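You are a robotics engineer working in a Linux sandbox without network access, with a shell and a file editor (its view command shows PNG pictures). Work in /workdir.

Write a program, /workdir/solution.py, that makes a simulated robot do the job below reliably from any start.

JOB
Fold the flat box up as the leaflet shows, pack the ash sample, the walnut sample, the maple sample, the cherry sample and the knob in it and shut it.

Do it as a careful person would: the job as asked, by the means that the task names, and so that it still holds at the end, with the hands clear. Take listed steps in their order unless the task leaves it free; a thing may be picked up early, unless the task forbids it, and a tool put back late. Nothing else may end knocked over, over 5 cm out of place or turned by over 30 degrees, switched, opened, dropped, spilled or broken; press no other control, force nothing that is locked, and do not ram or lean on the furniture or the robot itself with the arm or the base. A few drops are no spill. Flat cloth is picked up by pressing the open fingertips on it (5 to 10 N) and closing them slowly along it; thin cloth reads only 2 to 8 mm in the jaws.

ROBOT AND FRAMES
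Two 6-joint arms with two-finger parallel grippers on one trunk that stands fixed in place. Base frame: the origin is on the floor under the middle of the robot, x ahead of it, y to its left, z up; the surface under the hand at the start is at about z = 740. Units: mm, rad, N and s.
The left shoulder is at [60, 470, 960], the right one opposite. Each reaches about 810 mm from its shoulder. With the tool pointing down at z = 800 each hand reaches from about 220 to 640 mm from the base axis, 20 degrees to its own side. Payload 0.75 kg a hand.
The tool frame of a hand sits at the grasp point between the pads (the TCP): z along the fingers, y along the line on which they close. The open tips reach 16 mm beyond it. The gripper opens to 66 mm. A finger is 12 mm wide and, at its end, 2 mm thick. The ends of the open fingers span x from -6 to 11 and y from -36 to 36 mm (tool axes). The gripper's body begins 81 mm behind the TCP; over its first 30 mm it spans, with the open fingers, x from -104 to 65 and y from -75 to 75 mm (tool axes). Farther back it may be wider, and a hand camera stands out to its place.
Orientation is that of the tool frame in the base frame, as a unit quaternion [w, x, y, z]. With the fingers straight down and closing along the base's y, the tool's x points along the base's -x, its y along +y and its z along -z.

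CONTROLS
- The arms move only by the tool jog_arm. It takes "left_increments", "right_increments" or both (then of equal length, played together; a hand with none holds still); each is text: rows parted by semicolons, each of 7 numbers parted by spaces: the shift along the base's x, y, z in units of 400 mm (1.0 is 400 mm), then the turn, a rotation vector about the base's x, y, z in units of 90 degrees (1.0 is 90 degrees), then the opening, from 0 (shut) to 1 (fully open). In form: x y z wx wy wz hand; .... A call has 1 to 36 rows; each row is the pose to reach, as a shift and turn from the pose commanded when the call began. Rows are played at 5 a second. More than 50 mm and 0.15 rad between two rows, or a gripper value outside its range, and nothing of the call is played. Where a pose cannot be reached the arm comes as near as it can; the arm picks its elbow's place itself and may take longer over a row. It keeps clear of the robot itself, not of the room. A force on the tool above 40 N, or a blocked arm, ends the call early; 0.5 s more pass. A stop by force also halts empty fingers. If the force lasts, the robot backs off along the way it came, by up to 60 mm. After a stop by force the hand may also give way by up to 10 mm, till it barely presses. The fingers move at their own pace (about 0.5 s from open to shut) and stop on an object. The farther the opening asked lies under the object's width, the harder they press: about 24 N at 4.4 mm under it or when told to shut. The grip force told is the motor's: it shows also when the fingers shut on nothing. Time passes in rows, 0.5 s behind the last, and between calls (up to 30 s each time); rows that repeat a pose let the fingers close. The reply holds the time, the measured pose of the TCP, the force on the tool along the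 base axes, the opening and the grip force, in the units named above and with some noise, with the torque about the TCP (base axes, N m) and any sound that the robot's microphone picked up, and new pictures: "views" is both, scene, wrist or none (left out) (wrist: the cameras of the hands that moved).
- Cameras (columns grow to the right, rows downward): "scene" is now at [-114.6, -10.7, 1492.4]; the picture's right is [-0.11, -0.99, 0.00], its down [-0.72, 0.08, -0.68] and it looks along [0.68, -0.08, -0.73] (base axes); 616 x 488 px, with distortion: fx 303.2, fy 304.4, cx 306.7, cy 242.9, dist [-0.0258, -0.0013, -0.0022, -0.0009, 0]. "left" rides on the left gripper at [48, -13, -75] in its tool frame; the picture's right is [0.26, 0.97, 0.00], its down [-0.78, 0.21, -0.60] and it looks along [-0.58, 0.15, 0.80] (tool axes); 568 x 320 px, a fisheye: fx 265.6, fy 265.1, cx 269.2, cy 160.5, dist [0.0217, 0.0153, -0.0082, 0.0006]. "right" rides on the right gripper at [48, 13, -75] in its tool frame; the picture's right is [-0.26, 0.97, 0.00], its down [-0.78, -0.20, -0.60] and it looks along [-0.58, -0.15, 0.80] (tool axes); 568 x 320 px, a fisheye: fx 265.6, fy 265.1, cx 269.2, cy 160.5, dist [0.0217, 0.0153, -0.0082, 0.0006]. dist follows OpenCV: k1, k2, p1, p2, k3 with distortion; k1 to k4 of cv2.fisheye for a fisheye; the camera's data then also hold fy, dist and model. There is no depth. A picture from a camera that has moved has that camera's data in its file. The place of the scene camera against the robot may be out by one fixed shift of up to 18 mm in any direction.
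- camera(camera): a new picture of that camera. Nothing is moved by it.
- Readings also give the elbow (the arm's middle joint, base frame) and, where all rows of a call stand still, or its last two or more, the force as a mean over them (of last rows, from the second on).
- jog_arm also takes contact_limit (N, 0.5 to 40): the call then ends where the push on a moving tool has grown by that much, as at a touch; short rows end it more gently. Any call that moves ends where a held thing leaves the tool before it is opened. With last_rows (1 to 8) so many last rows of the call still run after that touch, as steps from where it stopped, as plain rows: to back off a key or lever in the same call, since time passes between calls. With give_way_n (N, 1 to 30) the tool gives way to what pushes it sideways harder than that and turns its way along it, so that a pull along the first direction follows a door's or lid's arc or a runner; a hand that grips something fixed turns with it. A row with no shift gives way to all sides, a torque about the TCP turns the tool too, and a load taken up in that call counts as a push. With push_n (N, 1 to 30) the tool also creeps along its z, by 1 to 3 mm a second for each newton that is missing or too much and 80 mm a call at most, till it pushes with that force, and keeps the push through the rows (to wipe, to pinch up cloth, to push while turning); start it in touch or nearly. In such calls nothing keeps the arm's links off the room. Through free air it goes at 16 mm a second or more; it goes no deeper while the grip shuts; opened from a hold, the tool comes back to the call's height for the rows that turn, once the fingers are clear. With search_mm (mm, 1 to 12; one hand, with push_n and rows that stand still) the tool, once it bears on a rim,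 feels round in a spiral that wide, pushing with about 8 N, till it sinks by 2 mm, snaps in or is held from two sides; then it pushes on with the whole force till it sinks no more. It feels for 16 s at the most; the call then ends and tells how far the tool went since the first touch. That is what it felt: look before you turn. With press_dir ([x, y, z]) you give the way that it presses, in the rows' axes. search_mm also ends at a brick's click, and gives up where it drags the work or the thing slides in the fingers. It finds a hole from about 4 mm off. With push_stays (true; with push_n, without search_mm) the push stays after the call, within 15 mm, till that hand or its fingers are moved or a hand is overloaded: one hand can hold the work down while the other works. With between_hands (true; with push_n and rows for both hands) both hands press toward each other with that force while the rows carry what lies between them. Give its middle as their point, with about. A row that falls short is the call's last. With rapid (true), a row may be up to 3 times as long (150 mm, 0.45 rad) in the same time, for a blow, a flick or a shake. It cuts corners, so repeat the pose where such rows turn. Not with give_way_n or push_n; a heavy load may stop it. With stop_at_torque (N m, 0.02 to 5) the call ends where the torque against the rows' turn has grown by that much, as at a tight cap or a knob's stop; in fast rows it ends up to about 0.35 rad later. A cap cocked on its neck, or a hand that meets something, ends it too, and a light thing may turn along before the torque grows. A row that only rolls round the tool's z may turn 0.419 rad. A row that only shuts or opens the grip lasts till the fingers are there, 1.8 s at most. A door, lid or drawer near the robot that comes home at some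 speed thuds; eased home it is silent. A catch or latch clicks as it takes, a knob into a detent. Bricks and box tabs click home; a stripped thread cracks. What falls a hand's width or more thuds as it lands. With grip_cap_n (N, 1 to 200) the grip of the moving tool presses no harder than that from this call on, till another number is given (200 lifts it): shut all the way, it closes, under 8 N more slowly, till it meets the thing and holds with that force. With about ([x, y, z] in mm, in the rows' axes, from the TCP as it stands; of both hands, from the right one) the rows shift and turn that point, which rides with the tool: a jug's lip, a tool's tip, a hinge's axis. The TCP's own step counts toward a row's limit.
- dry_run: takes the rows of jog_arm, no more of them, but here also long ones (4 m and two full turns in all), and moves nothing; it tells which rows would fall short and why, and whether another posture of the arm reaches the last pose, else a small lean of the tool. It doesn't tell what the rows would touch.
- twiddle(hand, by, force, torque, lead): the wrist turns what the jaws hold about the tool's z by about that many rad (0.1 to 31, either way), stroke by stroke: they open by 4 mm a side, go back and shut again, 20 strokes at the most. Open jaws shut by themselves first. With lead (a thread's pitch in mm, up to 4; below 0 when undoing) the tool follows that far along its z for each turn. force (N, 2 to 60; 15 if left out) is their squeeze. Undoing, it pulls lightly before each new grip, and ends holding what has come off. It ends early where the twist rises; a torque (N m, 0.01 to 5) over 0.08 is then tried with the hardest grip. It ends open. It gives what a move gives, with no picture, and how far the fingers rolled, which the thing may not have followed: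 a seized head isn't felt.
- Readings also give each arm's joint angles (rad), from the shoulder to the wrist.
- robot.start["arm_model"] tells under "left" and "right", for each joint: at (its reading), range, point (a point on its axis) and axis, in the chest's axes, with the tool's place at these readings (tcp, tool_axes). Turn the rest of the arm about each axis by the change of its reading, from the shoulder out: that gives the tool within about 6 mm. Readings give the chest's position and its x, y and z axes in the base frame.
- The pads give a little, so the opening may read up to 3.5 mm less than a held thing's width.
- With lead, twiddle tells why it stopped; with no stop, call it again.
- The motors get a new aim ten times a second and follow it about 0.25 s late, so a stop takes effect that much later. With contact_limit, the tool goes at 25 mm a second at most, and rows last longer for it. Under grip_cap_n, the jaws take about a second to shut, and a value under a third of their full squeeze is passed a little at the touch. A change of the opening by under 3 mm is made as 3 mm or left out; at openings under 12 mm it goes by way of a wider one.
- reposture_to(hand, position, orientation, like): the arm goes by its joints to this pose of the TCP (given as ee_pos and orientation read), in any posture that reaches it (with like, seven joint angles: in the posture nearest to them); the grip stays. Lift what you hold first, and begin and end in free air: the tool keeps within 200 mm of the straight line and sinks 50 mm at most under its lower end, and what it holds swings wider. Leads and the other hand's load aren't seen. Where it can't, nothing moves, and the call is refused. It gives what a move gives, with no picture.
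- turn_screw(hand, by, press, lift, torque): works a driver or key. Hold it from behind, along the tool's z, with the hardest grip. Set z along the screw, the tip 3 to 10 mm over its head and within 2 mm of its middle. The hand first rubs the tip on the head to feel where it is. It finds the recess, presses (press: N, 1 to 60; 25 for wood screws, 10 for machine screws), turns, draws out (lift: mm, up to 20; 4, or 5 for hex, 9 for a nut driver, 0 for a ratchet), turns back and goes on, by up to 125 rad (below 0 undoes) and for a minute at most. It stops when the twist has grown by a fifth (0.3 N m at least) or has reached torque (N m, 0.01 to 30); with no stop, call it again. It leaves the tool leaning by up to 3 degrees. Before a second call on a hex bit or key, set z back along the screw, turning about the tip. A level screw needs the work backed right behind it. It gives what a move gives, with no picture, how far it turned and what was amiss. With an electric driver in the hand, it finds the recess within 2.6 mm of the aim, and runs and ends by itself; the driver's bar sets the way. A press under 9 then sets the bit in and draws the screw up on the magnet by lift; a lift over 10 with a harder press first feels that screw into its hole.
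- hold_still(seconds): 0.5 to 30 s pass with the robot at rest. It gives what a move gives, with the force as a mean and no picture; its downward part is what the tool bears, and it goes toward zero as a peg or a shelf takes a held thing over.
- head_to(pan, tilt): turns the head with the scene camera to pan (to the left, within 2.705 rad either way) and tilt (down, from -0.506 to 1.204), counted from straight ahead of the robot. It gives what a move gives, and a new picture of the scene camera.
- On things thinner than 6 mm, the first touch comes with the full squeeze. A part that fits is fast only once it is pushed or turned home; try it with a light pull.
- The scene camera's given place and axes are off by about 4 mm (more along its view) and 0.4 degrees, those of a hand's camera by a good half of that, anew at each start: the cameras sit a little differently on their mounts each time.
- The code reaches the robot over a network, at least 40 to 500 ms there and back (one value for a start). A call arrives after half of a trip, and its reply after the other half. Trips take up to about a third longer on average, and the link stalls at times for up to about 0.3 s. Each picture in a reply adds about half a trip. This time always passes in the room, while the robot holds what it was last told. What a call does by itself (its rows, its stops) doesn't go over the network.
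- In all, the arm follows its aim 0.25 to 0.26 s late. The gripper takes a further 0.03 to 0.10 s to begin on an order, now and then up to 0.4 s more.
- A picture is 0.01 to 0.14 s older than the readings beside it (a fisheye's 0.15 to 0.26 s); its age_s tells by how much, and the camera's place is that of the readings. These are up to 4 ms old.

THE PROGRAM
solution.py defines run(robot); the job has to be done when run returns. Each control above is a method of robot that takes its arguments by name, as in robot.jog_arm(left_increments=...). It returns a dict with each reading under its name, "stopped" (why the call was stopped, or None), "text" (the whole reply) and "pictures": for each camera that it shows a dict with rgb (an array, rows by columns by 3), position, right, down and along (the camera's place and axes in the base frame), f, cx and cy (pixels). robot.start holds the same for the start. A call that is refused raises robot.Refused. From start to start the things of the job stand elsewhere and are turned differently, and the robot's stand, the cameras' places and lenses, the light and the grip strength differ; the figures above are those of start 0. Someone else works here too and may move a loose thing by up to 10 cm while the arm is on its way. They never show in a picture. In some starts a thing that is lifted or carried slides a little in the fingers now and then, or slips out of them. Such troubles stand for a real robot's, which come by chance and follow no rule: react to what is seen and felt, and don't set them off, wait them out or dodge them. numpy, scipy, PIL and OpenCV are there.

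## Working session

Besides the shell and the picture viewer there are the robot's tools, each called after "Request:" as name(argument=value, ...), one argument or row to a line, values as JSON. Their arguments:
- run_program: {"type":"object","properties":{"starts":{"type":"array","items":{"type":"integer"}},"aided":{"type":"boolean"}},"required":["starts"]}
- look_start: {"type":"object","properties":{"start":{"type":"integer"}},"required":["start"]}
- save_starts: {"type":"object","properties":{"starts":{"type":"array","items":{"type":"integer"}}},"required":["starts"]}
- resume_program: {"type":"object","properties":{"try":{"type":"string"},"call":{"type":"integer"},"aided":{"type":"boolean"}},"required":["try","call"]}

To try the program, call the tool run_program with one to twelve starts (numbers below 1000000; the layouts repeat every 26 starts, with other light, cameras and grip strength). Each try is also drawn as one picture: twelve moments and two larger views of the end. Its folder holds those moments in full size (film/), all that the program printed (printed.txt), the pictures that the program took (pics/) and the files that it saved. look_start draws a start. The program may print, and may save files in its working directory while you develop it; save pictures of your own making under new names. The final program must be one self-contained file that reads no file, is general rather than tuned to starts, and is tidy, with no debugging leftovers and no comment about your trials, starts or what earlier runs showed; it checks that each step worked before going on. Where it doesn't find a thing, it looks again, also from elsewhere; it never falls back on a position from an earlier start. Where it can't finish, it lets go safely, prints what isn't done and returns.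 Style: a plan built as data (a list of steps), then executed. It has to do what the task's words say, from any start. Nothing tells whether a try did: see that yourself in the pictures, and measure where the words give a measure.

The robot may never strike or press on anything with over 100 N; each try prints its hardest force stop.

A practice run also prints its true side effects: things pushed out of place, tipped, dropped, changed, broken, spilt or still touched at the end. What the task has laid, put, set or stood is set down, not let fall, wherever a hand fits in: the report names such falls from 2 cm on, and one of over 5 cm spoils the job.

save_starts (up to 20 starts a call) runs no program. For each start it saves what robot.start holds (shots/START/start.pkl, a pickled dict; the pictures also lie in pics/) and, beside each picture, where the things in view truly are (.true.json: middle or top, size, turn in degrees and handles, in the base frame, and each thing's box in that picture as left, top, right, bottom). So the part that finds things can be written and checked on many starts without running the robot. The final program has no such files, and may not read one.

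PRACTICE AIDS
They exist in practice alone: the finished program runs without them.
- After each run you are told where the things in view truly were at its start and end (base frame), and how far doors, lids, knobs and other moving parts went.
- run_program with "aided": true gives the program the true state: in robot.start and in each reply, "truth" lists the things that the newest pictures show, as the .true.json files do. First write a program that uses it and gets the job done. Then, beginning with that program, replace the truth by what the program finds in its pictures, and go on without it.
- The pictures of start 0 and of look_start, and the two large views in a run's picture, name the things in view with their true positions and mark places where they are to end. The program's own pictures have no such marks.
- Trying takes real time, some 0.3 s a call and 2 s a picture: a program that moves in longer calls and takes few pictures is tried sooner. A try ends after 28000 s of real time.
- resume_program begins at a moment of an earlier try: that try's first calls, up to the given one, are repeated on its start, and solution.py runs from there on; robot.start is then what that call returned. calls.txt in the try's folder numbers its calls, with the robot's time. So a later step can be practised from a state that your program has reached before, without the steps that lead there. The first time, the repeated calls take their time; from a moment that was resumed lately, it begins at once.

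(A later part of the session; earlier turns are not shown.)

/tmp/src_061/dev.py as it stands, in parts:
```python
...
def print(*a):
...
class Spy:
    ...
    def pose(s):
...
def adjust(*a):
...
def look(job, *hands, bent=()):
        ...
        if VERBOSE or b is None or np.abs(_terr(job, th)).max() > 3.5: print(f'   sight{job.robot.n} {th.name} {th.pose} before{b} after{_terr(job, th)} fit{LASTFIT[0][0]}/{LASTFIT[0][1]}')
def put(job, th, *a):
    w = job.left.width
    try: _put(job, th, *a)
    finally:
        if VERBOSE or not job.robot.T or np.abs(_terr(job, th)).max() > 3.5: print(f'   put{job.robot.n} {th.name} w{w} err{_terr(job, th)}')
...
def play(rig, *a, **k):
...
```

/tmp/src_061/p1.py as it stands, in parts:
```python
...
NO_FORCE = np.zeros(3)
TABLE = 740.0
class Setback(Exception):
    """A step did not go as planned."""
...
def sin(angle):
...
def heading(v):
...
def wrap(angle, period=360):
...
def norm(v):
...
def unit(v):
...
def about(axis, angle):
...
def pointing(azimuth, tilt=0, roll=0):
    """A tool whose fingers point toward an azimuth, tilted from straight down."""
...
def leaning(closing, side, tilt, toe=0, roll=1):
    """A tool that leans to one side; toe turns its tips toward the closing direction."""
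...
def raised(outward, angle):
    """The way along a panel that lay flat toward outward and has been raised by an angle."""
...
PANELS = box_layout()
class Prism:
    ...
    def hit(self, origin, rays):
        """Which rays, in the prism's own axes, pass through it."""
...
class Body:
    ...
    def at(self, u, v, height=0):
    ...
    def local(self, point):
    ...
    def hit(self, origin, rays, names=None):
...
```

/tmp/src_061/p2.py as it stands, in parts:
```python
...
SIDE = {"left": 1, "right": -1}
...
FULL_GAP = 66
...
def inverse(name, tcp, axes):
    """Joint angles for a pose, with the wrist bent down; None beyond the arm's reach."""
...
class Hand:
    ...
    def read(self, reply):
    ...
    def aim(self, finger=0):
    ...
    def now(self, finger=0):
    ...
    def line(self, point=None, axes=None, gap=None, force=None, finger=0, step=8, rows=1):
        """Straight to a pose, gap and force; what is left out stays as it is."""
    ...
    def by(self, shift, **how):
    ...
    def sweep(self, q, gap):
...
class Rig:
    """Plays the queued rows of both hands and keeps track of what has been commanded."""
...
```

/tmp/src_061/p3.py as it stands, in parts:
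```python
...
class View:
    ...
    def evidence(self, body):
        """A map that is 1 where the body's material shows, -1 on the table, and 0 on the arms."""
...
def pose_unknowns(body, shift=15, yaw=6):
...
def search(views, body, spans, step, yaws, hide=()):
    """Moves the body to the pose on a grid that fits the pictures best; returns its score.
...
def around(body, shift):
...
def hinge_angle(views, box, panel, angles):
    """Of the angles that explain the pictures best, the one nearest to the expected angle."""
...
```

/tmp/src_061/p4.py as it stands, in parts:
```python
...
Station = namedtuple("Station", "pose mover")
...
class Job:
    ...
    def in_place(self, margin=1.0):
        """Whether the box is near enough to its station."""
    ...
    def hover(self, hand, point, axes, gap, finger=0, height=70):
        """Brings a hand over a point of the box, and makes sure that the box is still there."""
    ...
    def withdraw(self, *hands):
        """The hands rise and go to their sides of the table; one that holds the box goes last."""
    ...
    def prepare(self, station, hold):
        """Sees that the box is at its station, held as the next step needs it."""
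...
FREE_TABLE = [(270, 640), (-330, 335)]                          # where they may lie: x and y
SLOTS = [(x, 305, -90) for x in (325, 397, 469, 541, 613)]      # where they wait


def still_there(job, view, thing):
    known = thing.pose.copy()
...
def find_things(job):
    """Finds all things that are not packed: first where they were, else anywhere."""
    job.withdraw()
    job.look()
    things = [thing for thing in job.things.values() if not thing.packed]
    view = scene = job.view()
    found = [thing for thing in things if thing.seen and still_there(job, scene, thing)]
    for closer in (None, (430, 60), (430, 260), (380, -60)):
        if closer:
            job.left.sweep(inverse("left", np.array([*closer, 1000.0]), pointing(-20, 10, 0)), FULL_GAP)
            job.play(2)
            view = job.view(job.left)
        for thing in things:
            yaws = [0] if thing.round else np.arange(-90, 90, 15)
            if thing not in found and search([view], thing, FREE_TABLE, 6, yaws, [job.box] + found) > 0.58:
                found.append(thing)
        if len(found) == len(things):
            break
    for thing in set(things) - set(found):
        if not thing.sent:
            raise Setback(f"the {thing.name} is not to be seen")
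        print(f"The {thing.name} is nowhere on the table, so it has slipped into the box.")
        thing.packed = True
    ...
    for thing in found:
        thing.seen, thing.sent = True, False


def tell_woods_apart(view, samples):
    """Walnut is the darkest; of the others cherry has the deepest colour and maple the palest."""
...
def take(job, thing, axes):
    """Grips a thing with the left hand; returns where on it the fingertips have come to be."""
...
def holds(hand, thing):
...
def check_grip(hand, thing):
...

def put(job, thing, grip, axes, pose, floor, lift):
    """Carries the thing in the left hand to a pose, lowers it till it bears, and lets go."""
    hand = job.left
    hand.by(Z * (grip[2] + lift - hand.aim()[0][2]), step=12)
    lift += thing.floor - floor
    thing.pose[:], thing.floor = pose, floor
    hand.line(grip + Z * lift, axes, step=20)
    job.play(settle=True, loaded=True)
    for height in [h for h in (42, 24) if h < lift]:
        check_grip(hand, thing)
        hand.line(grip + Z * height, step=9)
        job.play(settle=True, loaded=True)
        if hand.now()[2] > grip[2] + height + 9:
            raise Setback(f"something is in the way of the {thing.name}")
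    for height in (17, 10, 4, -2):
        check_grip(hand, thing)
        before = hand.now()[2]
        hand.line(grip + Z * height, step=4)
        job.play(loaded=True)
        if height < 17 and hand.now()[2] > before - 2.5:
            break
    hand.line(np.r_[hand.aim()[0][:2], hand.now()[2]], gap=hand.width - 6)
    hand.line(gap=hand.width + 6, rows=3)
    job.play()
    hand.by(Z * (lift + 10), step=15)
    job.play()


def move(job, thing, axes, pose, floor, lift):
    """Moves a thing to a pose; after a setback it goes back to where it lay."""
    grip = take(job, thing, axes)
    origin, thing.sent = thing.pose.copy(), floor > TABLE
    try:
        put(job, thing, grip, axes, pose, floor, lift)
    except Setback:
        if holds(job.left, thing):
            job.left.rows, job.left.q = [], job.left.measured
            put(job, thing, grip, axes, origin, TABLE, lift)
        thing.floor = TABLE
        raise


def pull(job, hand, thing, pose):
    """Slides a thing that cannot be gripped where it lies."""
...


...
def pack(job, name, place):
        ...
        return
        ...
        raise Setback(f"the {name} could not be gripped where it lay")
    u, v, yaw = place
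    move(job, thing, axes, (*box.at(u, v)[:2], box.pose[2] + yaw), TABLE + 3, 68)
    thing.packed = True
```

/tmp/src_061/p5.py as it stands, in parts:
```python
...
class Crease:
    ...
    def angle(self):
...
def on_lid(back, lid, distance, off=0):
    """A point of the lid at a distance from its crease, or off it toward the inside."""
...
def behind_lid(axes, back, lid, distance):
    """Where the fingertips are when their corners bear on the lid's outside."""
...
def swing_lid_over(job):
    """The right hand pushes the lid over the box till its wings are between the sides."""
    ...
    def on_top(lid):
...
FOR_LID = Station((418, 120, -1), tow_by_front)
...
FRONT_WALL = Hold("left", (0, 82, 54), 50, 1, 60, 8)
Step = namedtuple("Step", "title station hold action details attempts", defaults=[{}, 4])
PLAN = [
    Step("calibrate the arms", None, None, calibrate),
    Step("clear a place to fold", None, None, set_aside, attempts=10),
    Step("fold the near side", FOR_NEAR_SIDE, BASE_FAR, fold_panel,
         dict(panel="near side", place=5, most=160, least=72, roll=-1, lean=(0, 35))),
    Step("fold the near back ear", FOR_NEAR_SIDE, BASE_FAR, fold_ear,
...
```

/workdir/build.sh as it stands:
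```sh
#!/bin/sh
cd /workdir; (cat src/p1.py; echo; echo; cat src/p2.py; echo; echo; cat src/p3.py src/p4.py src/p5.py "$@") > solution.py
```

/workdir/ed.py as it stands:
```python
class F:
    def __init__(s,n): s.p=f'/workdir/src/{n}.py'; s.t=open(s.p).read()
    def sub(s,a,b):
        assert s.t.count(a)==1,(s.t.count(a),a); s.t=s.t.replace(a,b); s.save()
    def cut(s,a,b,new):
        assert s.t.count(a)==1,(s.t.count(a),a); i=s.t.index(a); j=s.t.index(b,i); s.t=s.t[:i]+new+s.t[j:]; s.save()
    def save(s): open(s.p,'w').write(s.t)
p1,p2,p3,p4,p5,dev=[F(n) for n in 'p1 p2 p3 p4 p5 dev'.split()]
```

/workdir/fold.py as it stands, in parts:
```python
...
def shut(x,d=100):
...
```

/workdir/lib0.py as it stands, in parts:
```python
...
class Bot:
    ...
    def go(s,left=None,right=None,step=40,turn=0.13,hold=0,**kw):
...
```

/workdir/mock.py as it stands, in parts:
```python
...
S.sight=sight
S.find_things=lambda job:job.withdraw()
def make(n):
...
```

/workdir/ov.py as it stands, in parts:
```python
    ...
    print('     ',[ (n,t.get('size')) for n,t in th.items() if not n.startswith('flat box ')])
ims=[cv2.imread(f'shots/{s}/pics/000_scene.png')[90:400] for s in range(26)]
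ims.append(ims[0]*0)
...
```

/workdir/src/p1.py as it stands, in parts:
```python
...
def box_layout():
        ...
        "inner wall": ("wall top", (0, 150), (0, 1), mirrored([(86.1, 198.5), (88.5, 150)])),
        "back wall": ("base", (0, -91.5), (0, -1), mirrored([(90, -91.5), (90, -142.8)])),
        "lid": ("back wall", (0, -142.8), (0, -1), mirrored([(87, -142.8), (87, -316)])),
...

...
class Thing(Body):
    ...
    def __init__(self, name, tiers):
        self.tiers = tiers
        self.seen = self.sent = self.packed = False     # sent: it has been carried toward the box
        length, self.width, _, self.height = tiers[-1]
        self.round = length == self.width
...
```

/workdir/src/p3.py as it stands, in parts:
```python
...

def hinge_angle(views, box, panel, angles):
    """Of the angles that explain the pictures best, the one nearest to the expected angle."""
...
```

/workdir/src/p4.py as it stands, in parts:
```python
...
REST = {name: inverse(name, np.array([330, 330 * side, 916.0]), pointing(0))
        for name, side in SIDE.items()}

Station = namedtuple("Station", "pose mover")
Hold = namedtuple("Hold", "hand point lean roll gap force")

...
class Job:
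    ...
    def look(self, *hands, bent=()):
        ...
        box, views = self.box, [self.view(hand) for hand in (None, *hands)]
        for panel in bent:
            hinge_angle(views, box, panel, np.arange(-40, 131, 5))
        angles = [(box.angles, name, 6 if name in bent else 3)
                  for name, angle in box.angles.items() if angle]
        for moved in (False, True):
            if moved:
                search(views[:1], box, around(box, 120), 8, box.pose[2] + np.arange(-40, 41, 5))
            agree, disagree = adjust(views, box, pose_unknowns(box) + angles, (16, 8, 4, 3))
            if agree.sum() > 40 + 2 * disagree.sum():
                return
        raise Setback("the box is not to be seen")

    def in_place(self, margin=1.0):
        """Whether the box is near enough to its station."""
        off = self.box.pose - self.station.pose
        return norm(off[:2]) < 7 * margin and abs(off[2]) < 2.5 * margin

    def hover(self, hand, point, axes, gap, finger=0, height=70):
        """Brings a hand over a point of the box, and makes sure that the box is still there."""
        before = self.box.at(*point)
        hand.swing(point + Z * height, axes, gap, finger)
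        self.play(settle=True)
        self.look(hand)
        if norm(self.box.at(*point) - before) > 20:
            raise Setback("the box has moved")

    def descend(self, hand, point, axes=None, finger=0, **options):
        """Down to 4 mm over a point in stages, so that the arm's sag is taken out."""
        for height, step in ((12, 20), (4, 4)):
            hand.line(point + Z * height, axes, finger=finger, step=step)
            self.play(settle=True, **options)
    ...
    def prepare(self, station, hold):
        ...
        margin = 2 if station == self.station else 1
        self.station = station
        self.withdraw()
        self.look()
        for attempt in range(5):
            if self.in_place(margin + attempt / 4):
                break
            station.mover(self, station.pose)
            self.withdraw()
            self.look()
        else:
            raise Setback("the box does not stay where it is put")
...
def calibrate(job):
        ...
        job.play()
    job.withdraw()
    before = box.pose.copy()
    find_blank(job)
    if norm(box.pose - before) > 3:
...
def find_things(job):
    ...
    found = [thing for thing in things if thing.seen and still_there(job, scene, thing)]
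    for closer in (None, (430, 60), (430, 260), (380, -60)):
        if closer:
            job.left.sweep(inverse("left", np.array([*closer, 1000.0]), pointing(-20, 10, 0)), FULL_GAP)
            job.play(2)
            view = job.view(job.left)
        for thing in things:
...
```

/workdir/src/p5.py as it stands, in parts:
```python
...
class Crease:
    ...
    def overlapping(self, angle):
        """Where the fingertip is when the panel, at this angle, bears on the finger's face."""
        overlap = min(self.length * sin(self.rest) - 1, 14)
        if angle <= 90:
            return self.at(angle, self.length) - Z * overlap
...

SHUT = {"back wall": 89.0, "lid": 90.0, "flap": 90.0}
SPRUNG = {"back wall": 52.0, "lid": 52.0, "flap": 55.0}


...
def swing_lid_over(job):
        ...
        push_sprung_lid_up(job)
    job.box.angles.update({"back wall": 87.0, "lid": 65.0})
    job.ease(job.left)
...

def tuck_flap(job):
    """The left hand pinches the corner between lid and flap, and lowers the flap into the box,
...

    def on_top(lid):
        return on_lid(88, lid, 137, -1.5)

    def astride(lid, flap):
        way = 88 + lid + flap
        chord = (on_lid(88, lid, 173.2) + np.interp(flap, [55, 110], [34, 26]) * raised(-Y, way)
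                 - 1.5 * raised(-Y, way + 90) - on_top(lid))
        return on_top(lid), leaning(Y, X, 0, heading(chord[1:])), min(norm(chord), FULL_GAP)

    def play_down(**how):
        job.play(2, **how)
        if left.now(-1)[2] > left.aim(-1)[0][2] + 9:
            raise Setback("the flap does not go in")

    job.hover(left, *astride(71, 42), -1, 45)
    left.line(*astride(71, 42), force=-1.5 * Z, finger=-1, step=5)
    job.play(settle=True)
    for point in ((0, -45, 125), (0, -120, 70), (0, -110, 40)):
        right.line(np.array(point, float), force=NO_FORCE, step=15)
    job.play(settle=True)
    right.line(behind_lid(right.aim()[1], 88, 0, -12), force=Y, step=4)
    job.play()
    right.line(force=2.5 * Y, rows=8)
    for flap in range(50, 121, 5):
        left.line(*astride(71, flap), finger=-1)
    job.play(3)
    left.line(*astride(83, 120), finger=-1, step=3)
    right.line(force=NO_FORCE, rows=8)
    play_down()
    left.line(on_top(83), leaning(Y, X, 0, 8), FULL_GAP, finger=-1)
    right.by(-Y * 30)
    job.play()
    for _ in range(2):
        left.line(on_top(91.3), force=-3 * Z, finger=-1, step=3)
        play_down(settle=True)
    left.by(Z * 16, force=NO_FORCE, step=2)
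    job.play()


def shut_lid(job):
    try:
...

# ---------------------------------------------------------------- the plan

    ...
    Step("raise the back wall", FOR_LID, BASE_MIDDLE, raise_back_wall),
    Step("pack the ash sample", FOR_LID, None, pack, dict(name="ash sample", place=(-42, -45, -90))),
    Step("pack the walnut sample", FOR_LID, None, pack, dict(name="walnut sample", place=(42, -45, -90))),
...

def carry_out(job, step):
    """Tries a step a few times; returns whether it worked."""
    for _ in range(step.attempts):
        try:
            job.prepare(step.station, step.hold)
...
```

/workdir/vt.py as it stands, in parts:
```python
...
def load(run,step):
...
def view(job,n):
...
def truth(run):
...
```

```bash
cd /workdir && ./build.sh && cat > mv.py <<'E'
from vt import *
import sys
from multiprocessing import Pool
def one(run):
    job=load(run,0); n=min(k for k in job.files if k>job.calls); v=view(job,n); T=truth(run); found=[]; sc=[]
    for th in job.things.values():
        sc.append(search([v],th,FREE_TABLE,6,[0] if th.round else np.arange(-90,90,15),[job.box]+found)); found.append(th)
    tell_woods_apart(v,found[:4]); b=T['flat box']; R=about(Z,b['yaw']+180)
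    out=[round(float(norm(job.box.local(th.at(0,0))[:2]-((np.array(T[k]['centre'])-b['centre'])@R)[:2]))) if k in T else None for k,th in job.things.items()]
    return run,out,round(min(sc),2),(job.box.pose-[*b['centre'][:2],wrap(b['yaw']+180)]).round()
runs=sorted(f[5:] for r in sys.argv[1:] for f in glob.glob(f'runs/{r}_start*'))
for r in Pool(3).map(one,runs): print(*r)
E
python3 mv.py 060 061
```

```text
060_start33 [1, 0, 3, 1, 8] 0.73 [ 5. -0.  0.]
060_start35 [6, 6, 8, 3, 10] 0.71 [-1. -3.  0.]
060_start36 [4, 3, 2, 1, 1] 0.77 [ 1.  2. -0.]
060_start37 [3, 9, 1, 5, 5] 0.77 [ 3. -5. -1.]
060_start39 [0, 6, 16, 8, 6] 0.64 [10.  2.  1.]
060_start41 [4, 3, 1, 3, 7] 0.77 [-4.  2. -1.]
060_start42 [2, 3, 3, 4, 8] 0.79 [3. 2. 0.]
060_start43 [1, 2, 4, 2, 6] 0.76 [-5.  0. -1.]
060_start46 [3, 6, 2, 1, 1] 0.83 [-2. -1. -0.]
060_start47 [4, 5, 2, 1, 3] 0.76 [ 1.  5. -1.]
060_start48 [2, 3, 6, 5, 5] 0.77 [6. 0. 1.]
060_start49 [4, 2, 3, 3, 4] 0.81 [5. 3. 0.]
061_start33 [1, 0, 3, 1, 8] 0.74 [ 5. -0.  0.]
061_start39 [0, 1, 14, 7, 6] 0.65 [10.  2.  0.]
061_start43 [1, 2, 8, 2, 6] 0.76 [-5. -0. -1.]
061_start50 [1, 4, 4, 2, 2] 0.79 [-2.  3. -0.]
061_start51 [4, 4, 2, 8, 1] 0.67 [ 9.  1. -0.]
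061_start52 [2, 4, 1, 2, 8] 0.72 [2. 1. 0.]
061_start55 [2, 4, 1, 1, 3] 0.71 [5. 2. 0.]
061_start57 [4, 2, 8, 2, 1] 0.75 [ 6.  2. -0.]
061_start60 [2, 5, 1, 2, 3] 0.81 [-3.  1. -1.]
061_start64 [4, 5, 3, 5, 7] 0.76 [ 2. -4. -1.]
061_start66 [4, 1, 4, 3, 2] 0.75 [2. 3. 0.]
061_start71 [1, 3, 1, 2, 5] 0.81 [-7.  1. -0.]
```

```bash
cd /workdir && cat > jl.py <<'E'
from vt import *
import sys
from multiprocessing import Pool
ST=({"back wall": 88.0, "lid": 92.0, "flap": 88.0},{"back wall": 86.0, "lid": 80.0, "flap": 90.0},{"back wall": 52.0, "lid": 52.0, "flap": 55.0})
def one(run):
    try: job=load(run,21)
    except FileNotFoundError: return run,
    n=max(k for k in job.files); v=view(job,n); box=job.box; pose=box.pose.copy(); out=[]
    for st in ST:
        box.angles.update(st); box.pose[:]=pose; v.slack[:]=0
        a,d=adjust([v],box,pose_unknowns(box)+[(box.angles,'lid',6),(box.angles,'back wall',6 if st['lid']<60 else 1)],(16,8,4,3))
        out.append(f"{a[0]}/{d[0]} {box.angles['back wall']+box.angles['lid']:.1f}")
    L=[l for l in open(f'runs/{run}/log.txt') if 'look' in l][-1]
    return run,out,L[L.index('fit'):].strip()
runs=sorted(f[5:] for r in sys.argv[1:] for f in glob.glob(f'runs/{r}_start*'))
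for r in Pool(3).map(one,runs): print(*r)
E
python3 jl.py 058 060 061
```

```text
058_start1 ['0/0 180.0', '0/0 166.0', '0/0 104.0'] fit[146]/[109] bw 88/52 lid 6/54 flap 91/51 nfe 95/90 nbe 96/88 fbe 95/90
058_start12 ['0/7 180.0', '0/8 166.0', '0/14 104.0'] fit[122]/[67] bw 90/52 lid 0/54 flap 91/47 nfe 95/90
058_start18 ['0/15 180.0', '0/16 166.0', '0/23 104.0'] fit[145]/[86] bw 88/52 lid 6/54 flap 89/47 nfe 95/90 nbe 95/88 fbe 96/90
058_start2 ['1/19 180.0', '1/21 166.0', '2/18 104.0'] fit[236  19]/[0 0] nfe 95/90 fbe 95/89
058_start4 ['0/10 180.0', '0/15 166.0', '0/18 104.0'] fit[116]/[82] bw 88/52 lid 6/54 flap 89/47 nfe 95/90
058_start6 ['0/23 180.0', '0/36 166.0', '0/46 104.0'] fit[152]/[52] wt 88/82 iw 92/98 bw 92/52 lid 0/53 flap 90/45 nfe 95/90
060_start33
060_start35 ['205/0 180.1', '174/1 167.7', '117/122 104.1'] fit[213]/[1] lid 90/92 nfe 95/90
060_start36 ['172/1 179.6', '216/1 178.7', '115/141 104.3'] fit[189]/[0] lid 91/94 nfe 95/90
060_start37 ['176/1 179.1', '188/1 178.4', '116/122 104.1'] fit[200]/[0] lid 89/93 nfe 95/90
060_start39
060_start41 ['176/0 180.0', '192/20 176.7', '115/123 104.1'] fit[210]/[0] lid 91/93 nfe 95/90
060_start42 ['169/2 179.9', '219/2 178.1', '114/143 104.1'] fit[192]/[2] lid 91/92 nfe 95/90
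060_start43
060_start46 ['173/1 179.7', '171/2 167.5', '117/123 104.1'] fit[227]/[1] lid 90/91 nfe 95/90
060_start47 ['174/1 179.7', '225/1 178.5', '114/124 104.1'] fit[205]/[0] lid 91/92 nfe 95/90
060_start48 ['204/0 180.0', '183/1 179.0', '116/124 104.0'] fit[233]/[0] lid 91/93 nfe 95/90
060_start49 ['203/1 179.4', '180/0 178.6', '115/122 104.1'] fit[200]/[0] lid 91/92 nfe 95/90
061_start33 ['172/1 179.7', '192/19 175.1', '115/136 104.1'] fit[203]/[0] lid 92/93
061_start39 ['203/1 179.5', '178/1 178.7', '115/128 104.1'] fit[224]/[0] lid 91/93
061_start43 ['172/1 179.8', '204/3 173.2', '115/122 104.1'] fit[185]/[1] lid 91/92
061_start50 ['204/1 179.4', '217/1 178.0', '115/123 104.1'] fit[200]/[1] lid 91/93
061_start51 ['168/3 179.9', '212/4 178.5', '115/145 104.3'] fit[185]/[1] lid 90/92
061_start52 ['203/0 179.3', '192/0 178.4', '115/123 104.1'] fit[219]/[1] lid 91/92 nbe 94/89
061_start55 ['203/1 179.9', '189/1 178.8', '114/124 104.1'] fit[209]/[0] lid 90/93
061_start57 ['203/1 179.5', '193/1 178.5', '115/122 104.1'] fit[227]/[0] lid 91/92
061_start60 ['176/1 179.6', '215/1 178.2', '115/122 104.3'] fit[195]/[1] lid 91/93
061_start64 ['176/1 179.9', '204/1 166.5', '114/123 104.1'] fit[189]/[0] lid 91/93
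061_start66 ['149/11 179.8', '236/1 166.1', '98/148 104.1'] fit[125]/[46] fw 95/89 bw 55/86 lid 44/80 flap 55/89
061_start71 ['183/1 179.9', '222/1 178.2', '116/122 104.1'] fit[196]/[1] lid 90/91
```

```bash
cd /workdir && python3 - <<'E'
from ed import *
i=p3.t.index("def hinge_angle(")
p3.t=p3.t[:i]+'''def likeness(views, box, shapes):
    """How well the box's silhouette explains the pictures in each of these shapes, which give
    angles for the same creases."""
    carried = list(shapes[0])
    for name, (parent, *_) in PANELS.items():
        if parent in carried:
            carried.append(name)
    scores = np.zeros(len(shapes))
    for view in views:
        image = view.evidence(box)
        image[::2] *= view.hand is None
        stride = 3 if view.hand else 1
        pixels = np.argwhere(image[::stride, ::stride]) * stride
        rays = view.rays(pixels[:, ::-1])
        reach = box.at(0, -80) - view.eye
        near = norm(np.cross(unit(rays), reach)) < 320
        rays, values = rays[near], image[tuple(pixels[near].T)]
        free = ~box.hit(view.eye, rays, set(PANELS) - set(carried))
        for k, shape in enumerate(shapes):
            box.angles.update(shape)
            scores[k] += values[free] @ box.hit(view.eye, rays[free], carried)
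    return scores


def find_angle(views, box, panel):
    """Of the angles that explain the pictures best, takes the one nearest to the expected angle."""
    expected, angles = box.angles[panel], np.arange(-40, 131, 5)
    scores = likeness(views, box, [{panel: angle} for angle in angles])
    good = angles[scores >= scores.max() - 0.2 * np.ptp(scores) - 8]
    box.angles[panel] = float(np.clip(expected, good.min(), good.max()))
'''
p3.save()
p4.cut('''        for panel in bent:
            hinge_angle''','''    def in_place(''','''        for panel in bent:
            find_angle(views, box, panel)
        pose, shape = box.pose.copy(), dict(box.angles)
        angles = [(box.angles, name, 6 if name in bent else 3) for name in shape if shape[name]]
        for moved in (False, True):
            if moved:
                search(views[:1], box, around(box, 120), 8, box.pose[2] + np.arange(-40, 41, 5))
            agree, disagree = adjust(views, box, pose_unknowns(box) + angles, (16, 8, 4, 3))
            if agree.sum() > 40 + 2 * disagree.sum():
                return
            box.pose[:] = pose
            box.angles.update(shape)
        raise Setback("the box is not to be seen")

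    def peer(self, x, y):
        """Takes the left hand's camera over a place on the table."""
        self.left.sweep(inverse("left", np.array([x, y, 1000.0]), pointing(-20, 10)), FULL_GAP)
        self.play(2)

    def find_box(self):
        """Looks with the hands out of the way, and failing that from closer by."""
        self.withdraw()
        try:
            self.look()
        except Setback:
            self.peer(*VANTAGES[0])
            self.look(self.left)
            self.withdraw()

''')
p4.sub('''        self.station = station
        self.withdraw()
        self.look()
''','''        self.station = station
        self.find_box()
''')
p4.sub('''            station.mover(self, station.pose)
            self.withdraw()
            self.look()
''','''            station.mover(self, station.pose)
            self.find_box()
''')
p4.sub('''    job.withdraw()
    job.look()
    things =''','''    job.find_box()
    things =''')
p4.sub('''    for closer in (None, (430, 60), (430, 260), (380, -60)):
        if closer:
            job.left.sweep(inverse("left", np.array([*closer, 1000.0]), pointing(-20, 10, 0)), FULL_GAP)
            job.play(2)
''','''    for vantage in (None, *VANTAGES):
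        if vantage:
            job.peer(*vantage)
''')
p4.sub('''        for name, side in SIDE.items()}

''','''        for name, side in SIDE.items()}
VANTAGES = [(430, 60), (430, 260), (380, -60)]      # from where to take a closer look

''')
E
./build.sh && cat > jl.py <<'E'
from vt import *
import sys
from multiprocessing import Pool
ST=[{"back wall": 52.0, "lid": 52.0, "flap": 55.0}]+[{"back wall": 87.0, "lid": float(a), "flap": 88.0} for a in range(78,95,2)]
def one(run):
    try: job=load(run,21)
    except FileNotFoundError: return run,
    n=max(k for k in job.files if job.files[k].endswith('scene.png')); box=job.box; out=[]; job.view=lambda h=None:view(job,n)
    for _ in range(2):
        box.angles.update(ST[likeness([job.view()],box,ST).argmax()]); a=box.angles['lid']
        try: job.look()
        except Setback: out.append('X')
        out.append(f"{a} {box.angles['back wall']+box.angles['lid']:.1f}")
    L=[l for l in open(f'runs/{run}/log.txt') if 'look' in l][-1]
    return run,out,L[L.index('fit'):].strip()[:40]
runs=sorted(f[5:] for r in sys.argv[1:] for f in glob.glob(f'runs/{r}_start*'))
for r in Pool(3).map(one,runs): print(*r)
E
python3 jl.py 058 060 061
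```

```text
058_start1 ['52.0 105.7', '52.0 105.8'] fit[146]/[109] bw 88/52 lid 6/54 flap 91
058_start12 ['52.0 104.9', '52.0 104.9'] fit[122]/[67] bw 90/52 lid 0/54 flap 91/
058_start18 ['52.0 104.9', '52.0 104.9'] fit[145]/[86] bw 88/52 lid 6/54 flap 89/
058_start2 ['52.0 106.7', '52.0 106.7'] fit[236  19]/[0 0] nfe 95/90 fbe 95/89
058_start4 ['52.0 105.0', '52.0 105.0'] fit[116]/[82] bw 88/52 lid 6/54 flap 89/
058_start6 ['52.0 104.5', '52.0 104.5'] fit[152]/[52] wt 88/82 iw 92/98 bw 92/52
060_start33
060_start35 ['92.0 179.6', '92.0 178.9'] fit[213]/[1] lid 90/92 nfe 95/90
060_start36 ['92.0 178.9', '92.0 179.0'] fit[189]/[0] lid 91/94 nfe 95/90
060_start37 ['92.0 178.6', '92.0 178.6'] fit[200]/[0] lid 89/93 nfe 95/90
060_start39
060_start41 ['92.0 179.8', '92.0 179.9'] fit[210]/[0] lid 91/93 nfe 95/90
060_start42 ['92.0 179.2', '92.0 178.5'] fit[192]/[2] lid 91/92 nfe 95/90
060_start43
060_start46 ['92.0 179.3', '92.0 178.8'] fit[227]/[1] lid 90/91 nfe 95/90
060_start47 ['92.0 178.8', '92.0 178.8'] fit[205]/[0] lid 91/92 nfe 95/90
060_start48 ['92.0 179.2', '92.0 179.3'] fit[233]/[0] lid 91/93 nfe 95/90
060_start49 ['92.0 178.7', '92.0 178.6'] fit[200]/[0] lid 91/92 nfe 95/90
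061_start33 ['92.0 179.3', '92.0 179.3'] fit[203]/[0] lid 92/93
061_start39 ['92.0 179.5', '92.0 178.9'] fit[224]/[0] lid 91/93
061_start43 ['92.0 179.2', '92.0 179.2'] fit[185]/[1] lid 91/92
061_start50 ['92.0 179.1', '92.0 179.1'] fit[200]/[1] lid 91/93
061_start51 ['92.0 178.8', '92.0 178.8'] fit[185]/[1] lid 90/92
061_start52 ['92.0 179.2', '92.0 178.8'] fit[219]/[1] lid 91/92 nbe 94/89
061_start55 ['92.0 179.2', '92.0 179.1'] fit[209]/[0] lid 90/93
061_start57 ['92.0 178.8', '92.0 178.6'] fit[227]/[0] lid 91/92
061_start60 ['92.0 178.6', '92.0 178.4'] fit[195]/[1] lid 91/93
061_start64 ['92.0 179.1', '92.0 179.1'] fit[189]/[0] lid 91/93
061_start66 ['78.0 166.2', '80.0 166.2'] fit[125]/[46] fw 95/89 bw 55/86 lid 44/8
061_start71 ['92.0 179.3', '92.0 179.3'] fit[196]/[1] lid 90/91
```

```bash
cd /workdir && python3 - <<'E'
from ed import *
p5.sub('''SHUT = {"back wall": 89.0, "lid": 90.0, "flap": 90.0}
SPRUNG = {"back wall": 52.0, "lid": 52.0, "flap": 55.0}
''','''# How the lid may rest: open, or held down by its flap.
LID_SHAPES = ([{"back wall": 32 + 0.4 * lid, "lid": lid, "flap": 57.0} for lid in np.arange(1.0, 54, 13)]
              + [{"back wall": 87.0, "lid": lid, "flap": 88.0} for lid in np.arange(78.0, 95, 2)])
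''')
p5.sub('''        overlap = min(self.length * sin(self.rest) - 1, 14)
''','''        least = np.interp(angle, [45, 65], [0, self.length / 4])
        overlap = np.clip(self.length * sin(self.rest) - 1, least, 14)
''')
p5.cut("def tuck_flap(job):","# ---------------------------------------------------------------- the plan",'''def on_top(lid):
    """Where a finger bears on the lid, near its front edge."""
    return on_lid(88, lid, 137, -1.5)


def lower_lid(job, **how):
    job.play(2, **how)
    if job.left.now(-1)[2] > job.left.aim(-1)[0][2] + 9:
        raise Setback("the flap does not go in")


def tuck_flap(job):
    """The left hand pinches the corner between lid and flap, and lowers the flap into the box,
    which the right hand backs."""
    left, right, lid = job.left, job.right, max(71, job.box.angles["lid"])

    def astride(lid, flap):
        way = 88 + lid + flap
        chord = (on_lid(88, lid, 173.2) + np.interp(flap, [55, 110], [34, 26]) * raised(-Y, way)
                 - 1.5 * raised(-Y, way + 90) - on_top(lid))
        return on_top(lid), leaning(Y, X, 0, heading(chord[1:])), min(norm(chord), FULL_GAP)

    job.hover(left, *astride(lid, 42), -1, 45)
    left.line(*astride(lid, 42), force=-1.5 * Z, finger=-1, step=5)
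    job.play(settle=True)
    for point in ((0, -45, 125), (0, -120, 70), (0, -110, 40)):
        right.line(np.array(point, float), force=NO_FORCE, step=15)
    job.play(settle=True)
    right.line(behind_lid(right.aim()[1], 88, 0, -12), force=Y, step=4)
    job.play()
    right.line(force=2.5 * Y, rows=8)
    for flap in range(50, 121, 5):
        left.line(*astride(lid, flap), finger=-1)
    job.play(3)
    nearer = (left.now(-1) - on_top(lid))[1] - 7    # to the corner, where the same gap bends less
    left.line(gap=left.gap - np.clip(nearer, 0, 10), finger=-1, rows=2)
    left.line(*astride(83, 120)[:2], finger=-1, step=3)
    right.line(force=NO_FORCE, rows=8)
    lower_lid(job)
    left.line(on_top(83), leaning(Y, X, 0, 8), FULL_GAP, finger=-1)
    right.by(-Y * 30)
    job.play()


def look_at_lid(job):
    """By how many degrees the lid gapes, with the hands off it."""
    box = job.box
    job.withdraw()
    for _ in range(2):
        box.angles.update(LID_SHAPES[likeness([job.view()], box, LID_SHAPES).argmax()])
        job.find_box()
    return 180 - box.angles["back wall"] - box.angles["lid"]


def shut_lid(job):
    """Goes on from however the lid stands. The flap's spring against the front wall keeps it shut."""
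    left, gape = job.left, look_at_lid(job)
    if gape > 30:
        job.prepare(FOR_LID, FRONT_WALL)
        swing_lid_over(job)
        tuck_flap(job)
    elif gape > 11:                     # the flap stands on the front wall
        job.hover(job.right, np.array([0, -45, 55.0]), leaning(X, -Y, 50), 50)
        tuck_flap(job)
    else:
        job.hover(left, on_top(92 - gape), leaning(Y, X, 0, 8), FULL_GAP, -1, 25)
    for _ in range(2):
        left.line(on_top(91.3), force=-3 * Z, finger=-1, step=3)
        lower_lid(job, settle=True)
    left.by(Z * 16, force=NO_FORCE, step=2)
    job.play()
    if look_at_lid(job) > 4:
        raise Setback("the lid does not stay shut")


''')
p5.sub('''    job.box.angles.update({"back wall": 87.0, "lid": 65.0})''','''    job.box.angles.update({"back wall": 87.0, "lid": 65.0})''')
p5.cut('''    Step("pack the ash sample"''',''']


def carry_out''','''    Step("pack the ash sample", FOR_LID, None, pack, dict(name="ash sample", place=0), attempts=8),
    Step("pack the walnut sample", FOR_LID, None, pack, dict(name="walnut sample", place=1), attempts=8),
    Step("pack the maple sample", FOR_LID, None, pack, dict(name="maple sample", place=2), attempts=8),
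    Step("pack the cherry sample", FOR_LID, None, pack, dict(name="cherry sample", place=3), attempts=8),
    Step("pack the knob", FOR_LID, None, pack, dict(name="knob", place=4), attempts=8),
    Step("shut the lid", None, None, shut_lid, attempts=6),
''')
p1.sub('''        self.seen = self.sent = self.packed = False     # sent: it has been carried toward the box
''','''        self.seen = self.packed = self.lost_over_box = False
        self.blocked = 0                # how many places in the box had no room for it
''')
p4.sub("if not thing.sent:","if not thing.lost_over_box:")
p4.sub("thing.seen, thing.sent = True, False","thing.seen, thing.lost_over_box = True, False")
p4.sub('''SLOTS = [(x, 305, -90) for x in (325, 397, 469, 541, 613)]      # where they wait
''','''SLOTS = [(x, 305, -90) for x in (325, 397, 469, 541, 613)]      # where they wait
PLACES = [(-42, -45), (42, -45), (-42, 35), (42, 35), (0, -5)]  # where they go in the box
HEADROOM = 45                                                   # under the shut lid
''')
p4.cut("def put(job,","def pull(job,",'''def put(job, thing, grip, axes, pose, floor, lift):
    """Carries the thing in the left hand to a pose, lowers it till it bears, and lets go."""
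    hand = job.left
    hand.by(Z * (grip[2] + lift - hand.aim()[0][2]), step=12)
    lift += thing.floor - floor
    thing.pose[:], thing.floor = pose, floor
    hand.line(grip + Z * lift, axes, step=20)
    job.play(settle=True, loaded=True)
    for height in [h for h in (42, 24, 17, 10, 4, -2) if h < lift]:
        check_grip(hand, thing)
        before = hand.now()[2] - grip[2]
        hand.line(grip + Z * height, step=9 if height > 20 else 4)
        job.play(settle=height > 20, loaded=True)
        reached = hand.now()[2] - grip[2]
        if reached > height + 9 or height < 17 and reached > before - 2.5:
            break
    if reached + thing.height > HEADROOM:
        thing.blocked += floor > TABLE
        raise Setback(f"something is in the way of the {thing.name}")
    hand.line(np.r_[hand.aim()[0][:2], hand.now()[2]], gap=hand.width - 6)
    hand.line(gap=hand.width + 6, rows=3)
    job.play()
    hand.by(Z * (lift + 10), step=15)
    job.play()


def move(job, thing, axes, pose, floor, lift):
    """Moves a thing to a pose; after a setback it goes back to where it lay."""
    hand, grip = job.left, take(job, thing, axes)
    origin = thing.pose.copy()
    try:
        put(job, thing, grip, axes, pose, floor, lift)
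    except Setback:
        if holds(hand, thing):
            hand.rows, hand.q = [], hand.measured
            put(job, thing, grip, axes, origin, TABLE, lift)
        raise
    finally:
        over_box = np.abs(job.box.local(thing.at(*hand.now()))[:2]).max() < 130
        thing.lost_over_box, thing.floor = floor > TABLE and over_box, TABLE


''')
p4.sub('''    u, v, yaw = place
    move(job, thing, axes, (*box.at(u, v)[:2], box.pose[2] + yaw), TABLE + 3, 68)
''','''    x, y, _ = box.at(*PLACES[(place + thing.blocked) % len(PLACES)])
    move(job, thing, axes, (x, y, box.pose[2] - (0 if thing.round else 90)), TABLE + 3, 68)
''')
E
grep -n "floor" src/p4.py src/dev.py | cut -c1-140; sed -n 70,100p mock.py
```

```text
src/p4.py:420:def put(job, thing, grip, axes, pose, floor, lift):
src/p4.py:424:    lift += thing.floor - floor
src/p4.py:425:    thing.pose[:], thing.floor = pose, floor
src/p4.py:437:        thing.blocked += floor > TABLE
src/p4.py:446:def move(job, thing, axes, pose, floor, lift):
src/p4.py:451:        put(job, thing, grip, axes, pose, floor, lift)
src/p4.py:459:        thing.lost_over_box, thing.floor = floor > TABLE and over_box, TABLE
src/dev.py:58:    if t: return np.array([*(th.pose[:2] - t['centre'][:2] - getattr(job, 'gauge', np.zeros(3))[:2]), 0 if th.round else wrap(
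    for st in PLAN[2:]:
        try:
            if st.action is lock_tabs: job.rig.clicks=2
            job.prepare(Station(tuple(st.station.pose+off),st.station.mover),st.hold); st.action(job,**st.details)
        except Setback as e: print('SETBACK',e); job.hold=None; [setattr(h,'rows',[]) for h in job.rig.hands]
        show(f'{st.title[:22]:22} {job.rig.time:.0f}')
```

```bash
cd /workdir && cat > src/inject.py <<'E'

# ---- fault injection (dev)
INJ = dict(rng=None, puts=0, slip=None, shut=0)
_put2, _play2, _swing, _tuck, _lower = put, Rig.play, swing_lid_over, tuck_flap, lower_lid
def put(job, th, grip, axes, pose, floor, lift):
    if INJ['rng'] is None:
        r = INJ['rng'] = np.random.default_rng(int(abs(job.robot.start['left_ee_pos'][0]) * 10 + abs(job.box.pose[0]) * 100))
        INJ['when'] = {False: r.integers(5), True: r.integers(5)}; INJ['n'] = {False: 0, True: 0}
    k = bool(floor > TABLE)
    if INJ['n'][k] == INJ['when'][k]: INJ['slip'] = INJ['rng'].uniform(0.15, 1.0)
    INJ['n'][k] += 1; INJ['thing'] = th
    _put2(job, th, grip, axes, pose, floor, lift)
def play(rig, *a, **k):
    if k.get('loaded') and INJ['slip']:
        h = rig.hands[0]; f = INJ['slip']; INJ['slip'] = None; h.rows = h.rows[:max(1, int(len(h.rows) * f))]; h.q = h.rows[-1].q
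        _play2(rig, 0); h.line(gap=h.width + 4, rows=2); h.line(rows=3); h.line(gap=12, rows=2); _play2(rig, 2)
        rig.robot.camera(camera='scene'); t = rig.robot.T[INJ['thing'].name]
        print('INJECT slip', t['name'], round(f, 2), 'at', h.body.at(*h.now()).round(), '->', t['centre'], 'tilt', t['tilt'])
        raise Setback('the held thing left the tool')
    _play2(rig, *a, **k)
Rig.play = play
def tuck_flap(job):
    INJ['shut'] += 1
    if INJ['shut'] == 1 and INJ['rng'].random() < 0.5: raise Setback('INJECT after swing')
    _tuck(job)
def lower_lid(job, **how):
    if not INJ.get('loose'):
        INJ['loose'] = 1; job.left.rows = [r._replace(gap=r.gap + 13) for r in job.left.rows]; job.left.gap += 13; print('INJECT loose')
    _lower(job, **how)
E
python3 - <<'E'
import re
t=open('/workdir/mock.py').read()
t=t.replace("job.prepare(Station(tuple(st.station.pose+off),st.station.mover),st.hold)","job.prepare(st.station and Station(tuple(st.station.pose+off),st.station.mover),st.hold)")
t=t.replace("S.find_things=","GAPES=[147,14,14,8,8,0]\ndef lal(job):\n    job.withdraw(); g=GAPES.pop(0)\n    if g<30: job.box.angles.update({'back wall':87,'lid':93-g,'flap':88})\n    return g\nS.look_at_lid=lal\nS.find_things=")
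t=t.replace("for st in PLAN[2:]:","for st in PLAN[2:]+PLAN[-1:]*2:")
open('/workdir/mock.py','w').write(t)
E
./build.sh && python3 mock.py fold 0 0 0 | tail -11; python3 mk.py --extra src/inject.py; python3 -c "import solution" && rm -f log.txt; rm -rf /tmp/src_062; cp -r src /tmp/src_062
```

```text
raise the back wall    836 swing-box=53.81(flap) swing-z=59.86 swing-thing=518.95(0) room=24.62 -x=-490.82 elbow=1.37 wrist=0.71 -lift=-0.66
pack the ash sample    874 swing-box=35.85(near wing) swing-z=77.0 swing-thing=59.0(0) room=224.56 -x=-493.87 elbow=1.32 wrist=0.67 -lift=-0.79
pack the walnut sample 905 swing-box=51.35(near side) swing-z=77.0 swing-thing=55.0(1) room=224.56 -x=-538.21 elbow=0.89 wrist=0.81 -lift=-1.0
pack the maple sample  937 swing-box=53.14(far side) swing-z=77.0 swing-thing=55.0(1) room=235.34 -x=-572.99 elbow=0.78 wrist=0.83 -lift=-1.07
pack the cherry sample 968 swing-box=46.79(wall top) swing-z=77.0 swing-thing=59.0(0) room=304.55 -x=-535.81 elbow=1.29 wrist=0.54 -lift=-0.81
pack the knob          999 swing-box=48.65(wall top) swing-z=82.0 swing-thing=60.0(1) room=299.03 -x=-572.06 elbow=1.28 wrist=1.0 -lift=-0.8
SETBACK the lid does not stay shut
shut the lid           1075 swing-box=-1.32(flap) swing-z=94.1 swing-thing=77.75(0) room=19.33 -x=-525.53 elbow=1.04 wrist=0.6 -lift=-0.92
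SETBACK the lid does not stay shut
shut the lid           1113 swing-box=15.52(lid) swing-z=95.75 swing-thing=77.75(0) room=63.37 -x=-525.39 elbow=1.27 wrist=0.6 -lift=-0.83
shut the lid           1126 swing-box=24.67(lid) swing-z=98.04 swing-thing=76.04(1) room=360.1 -x=-525.39 elbow=1.49 wrist=1.06 -lift=-0.6
```

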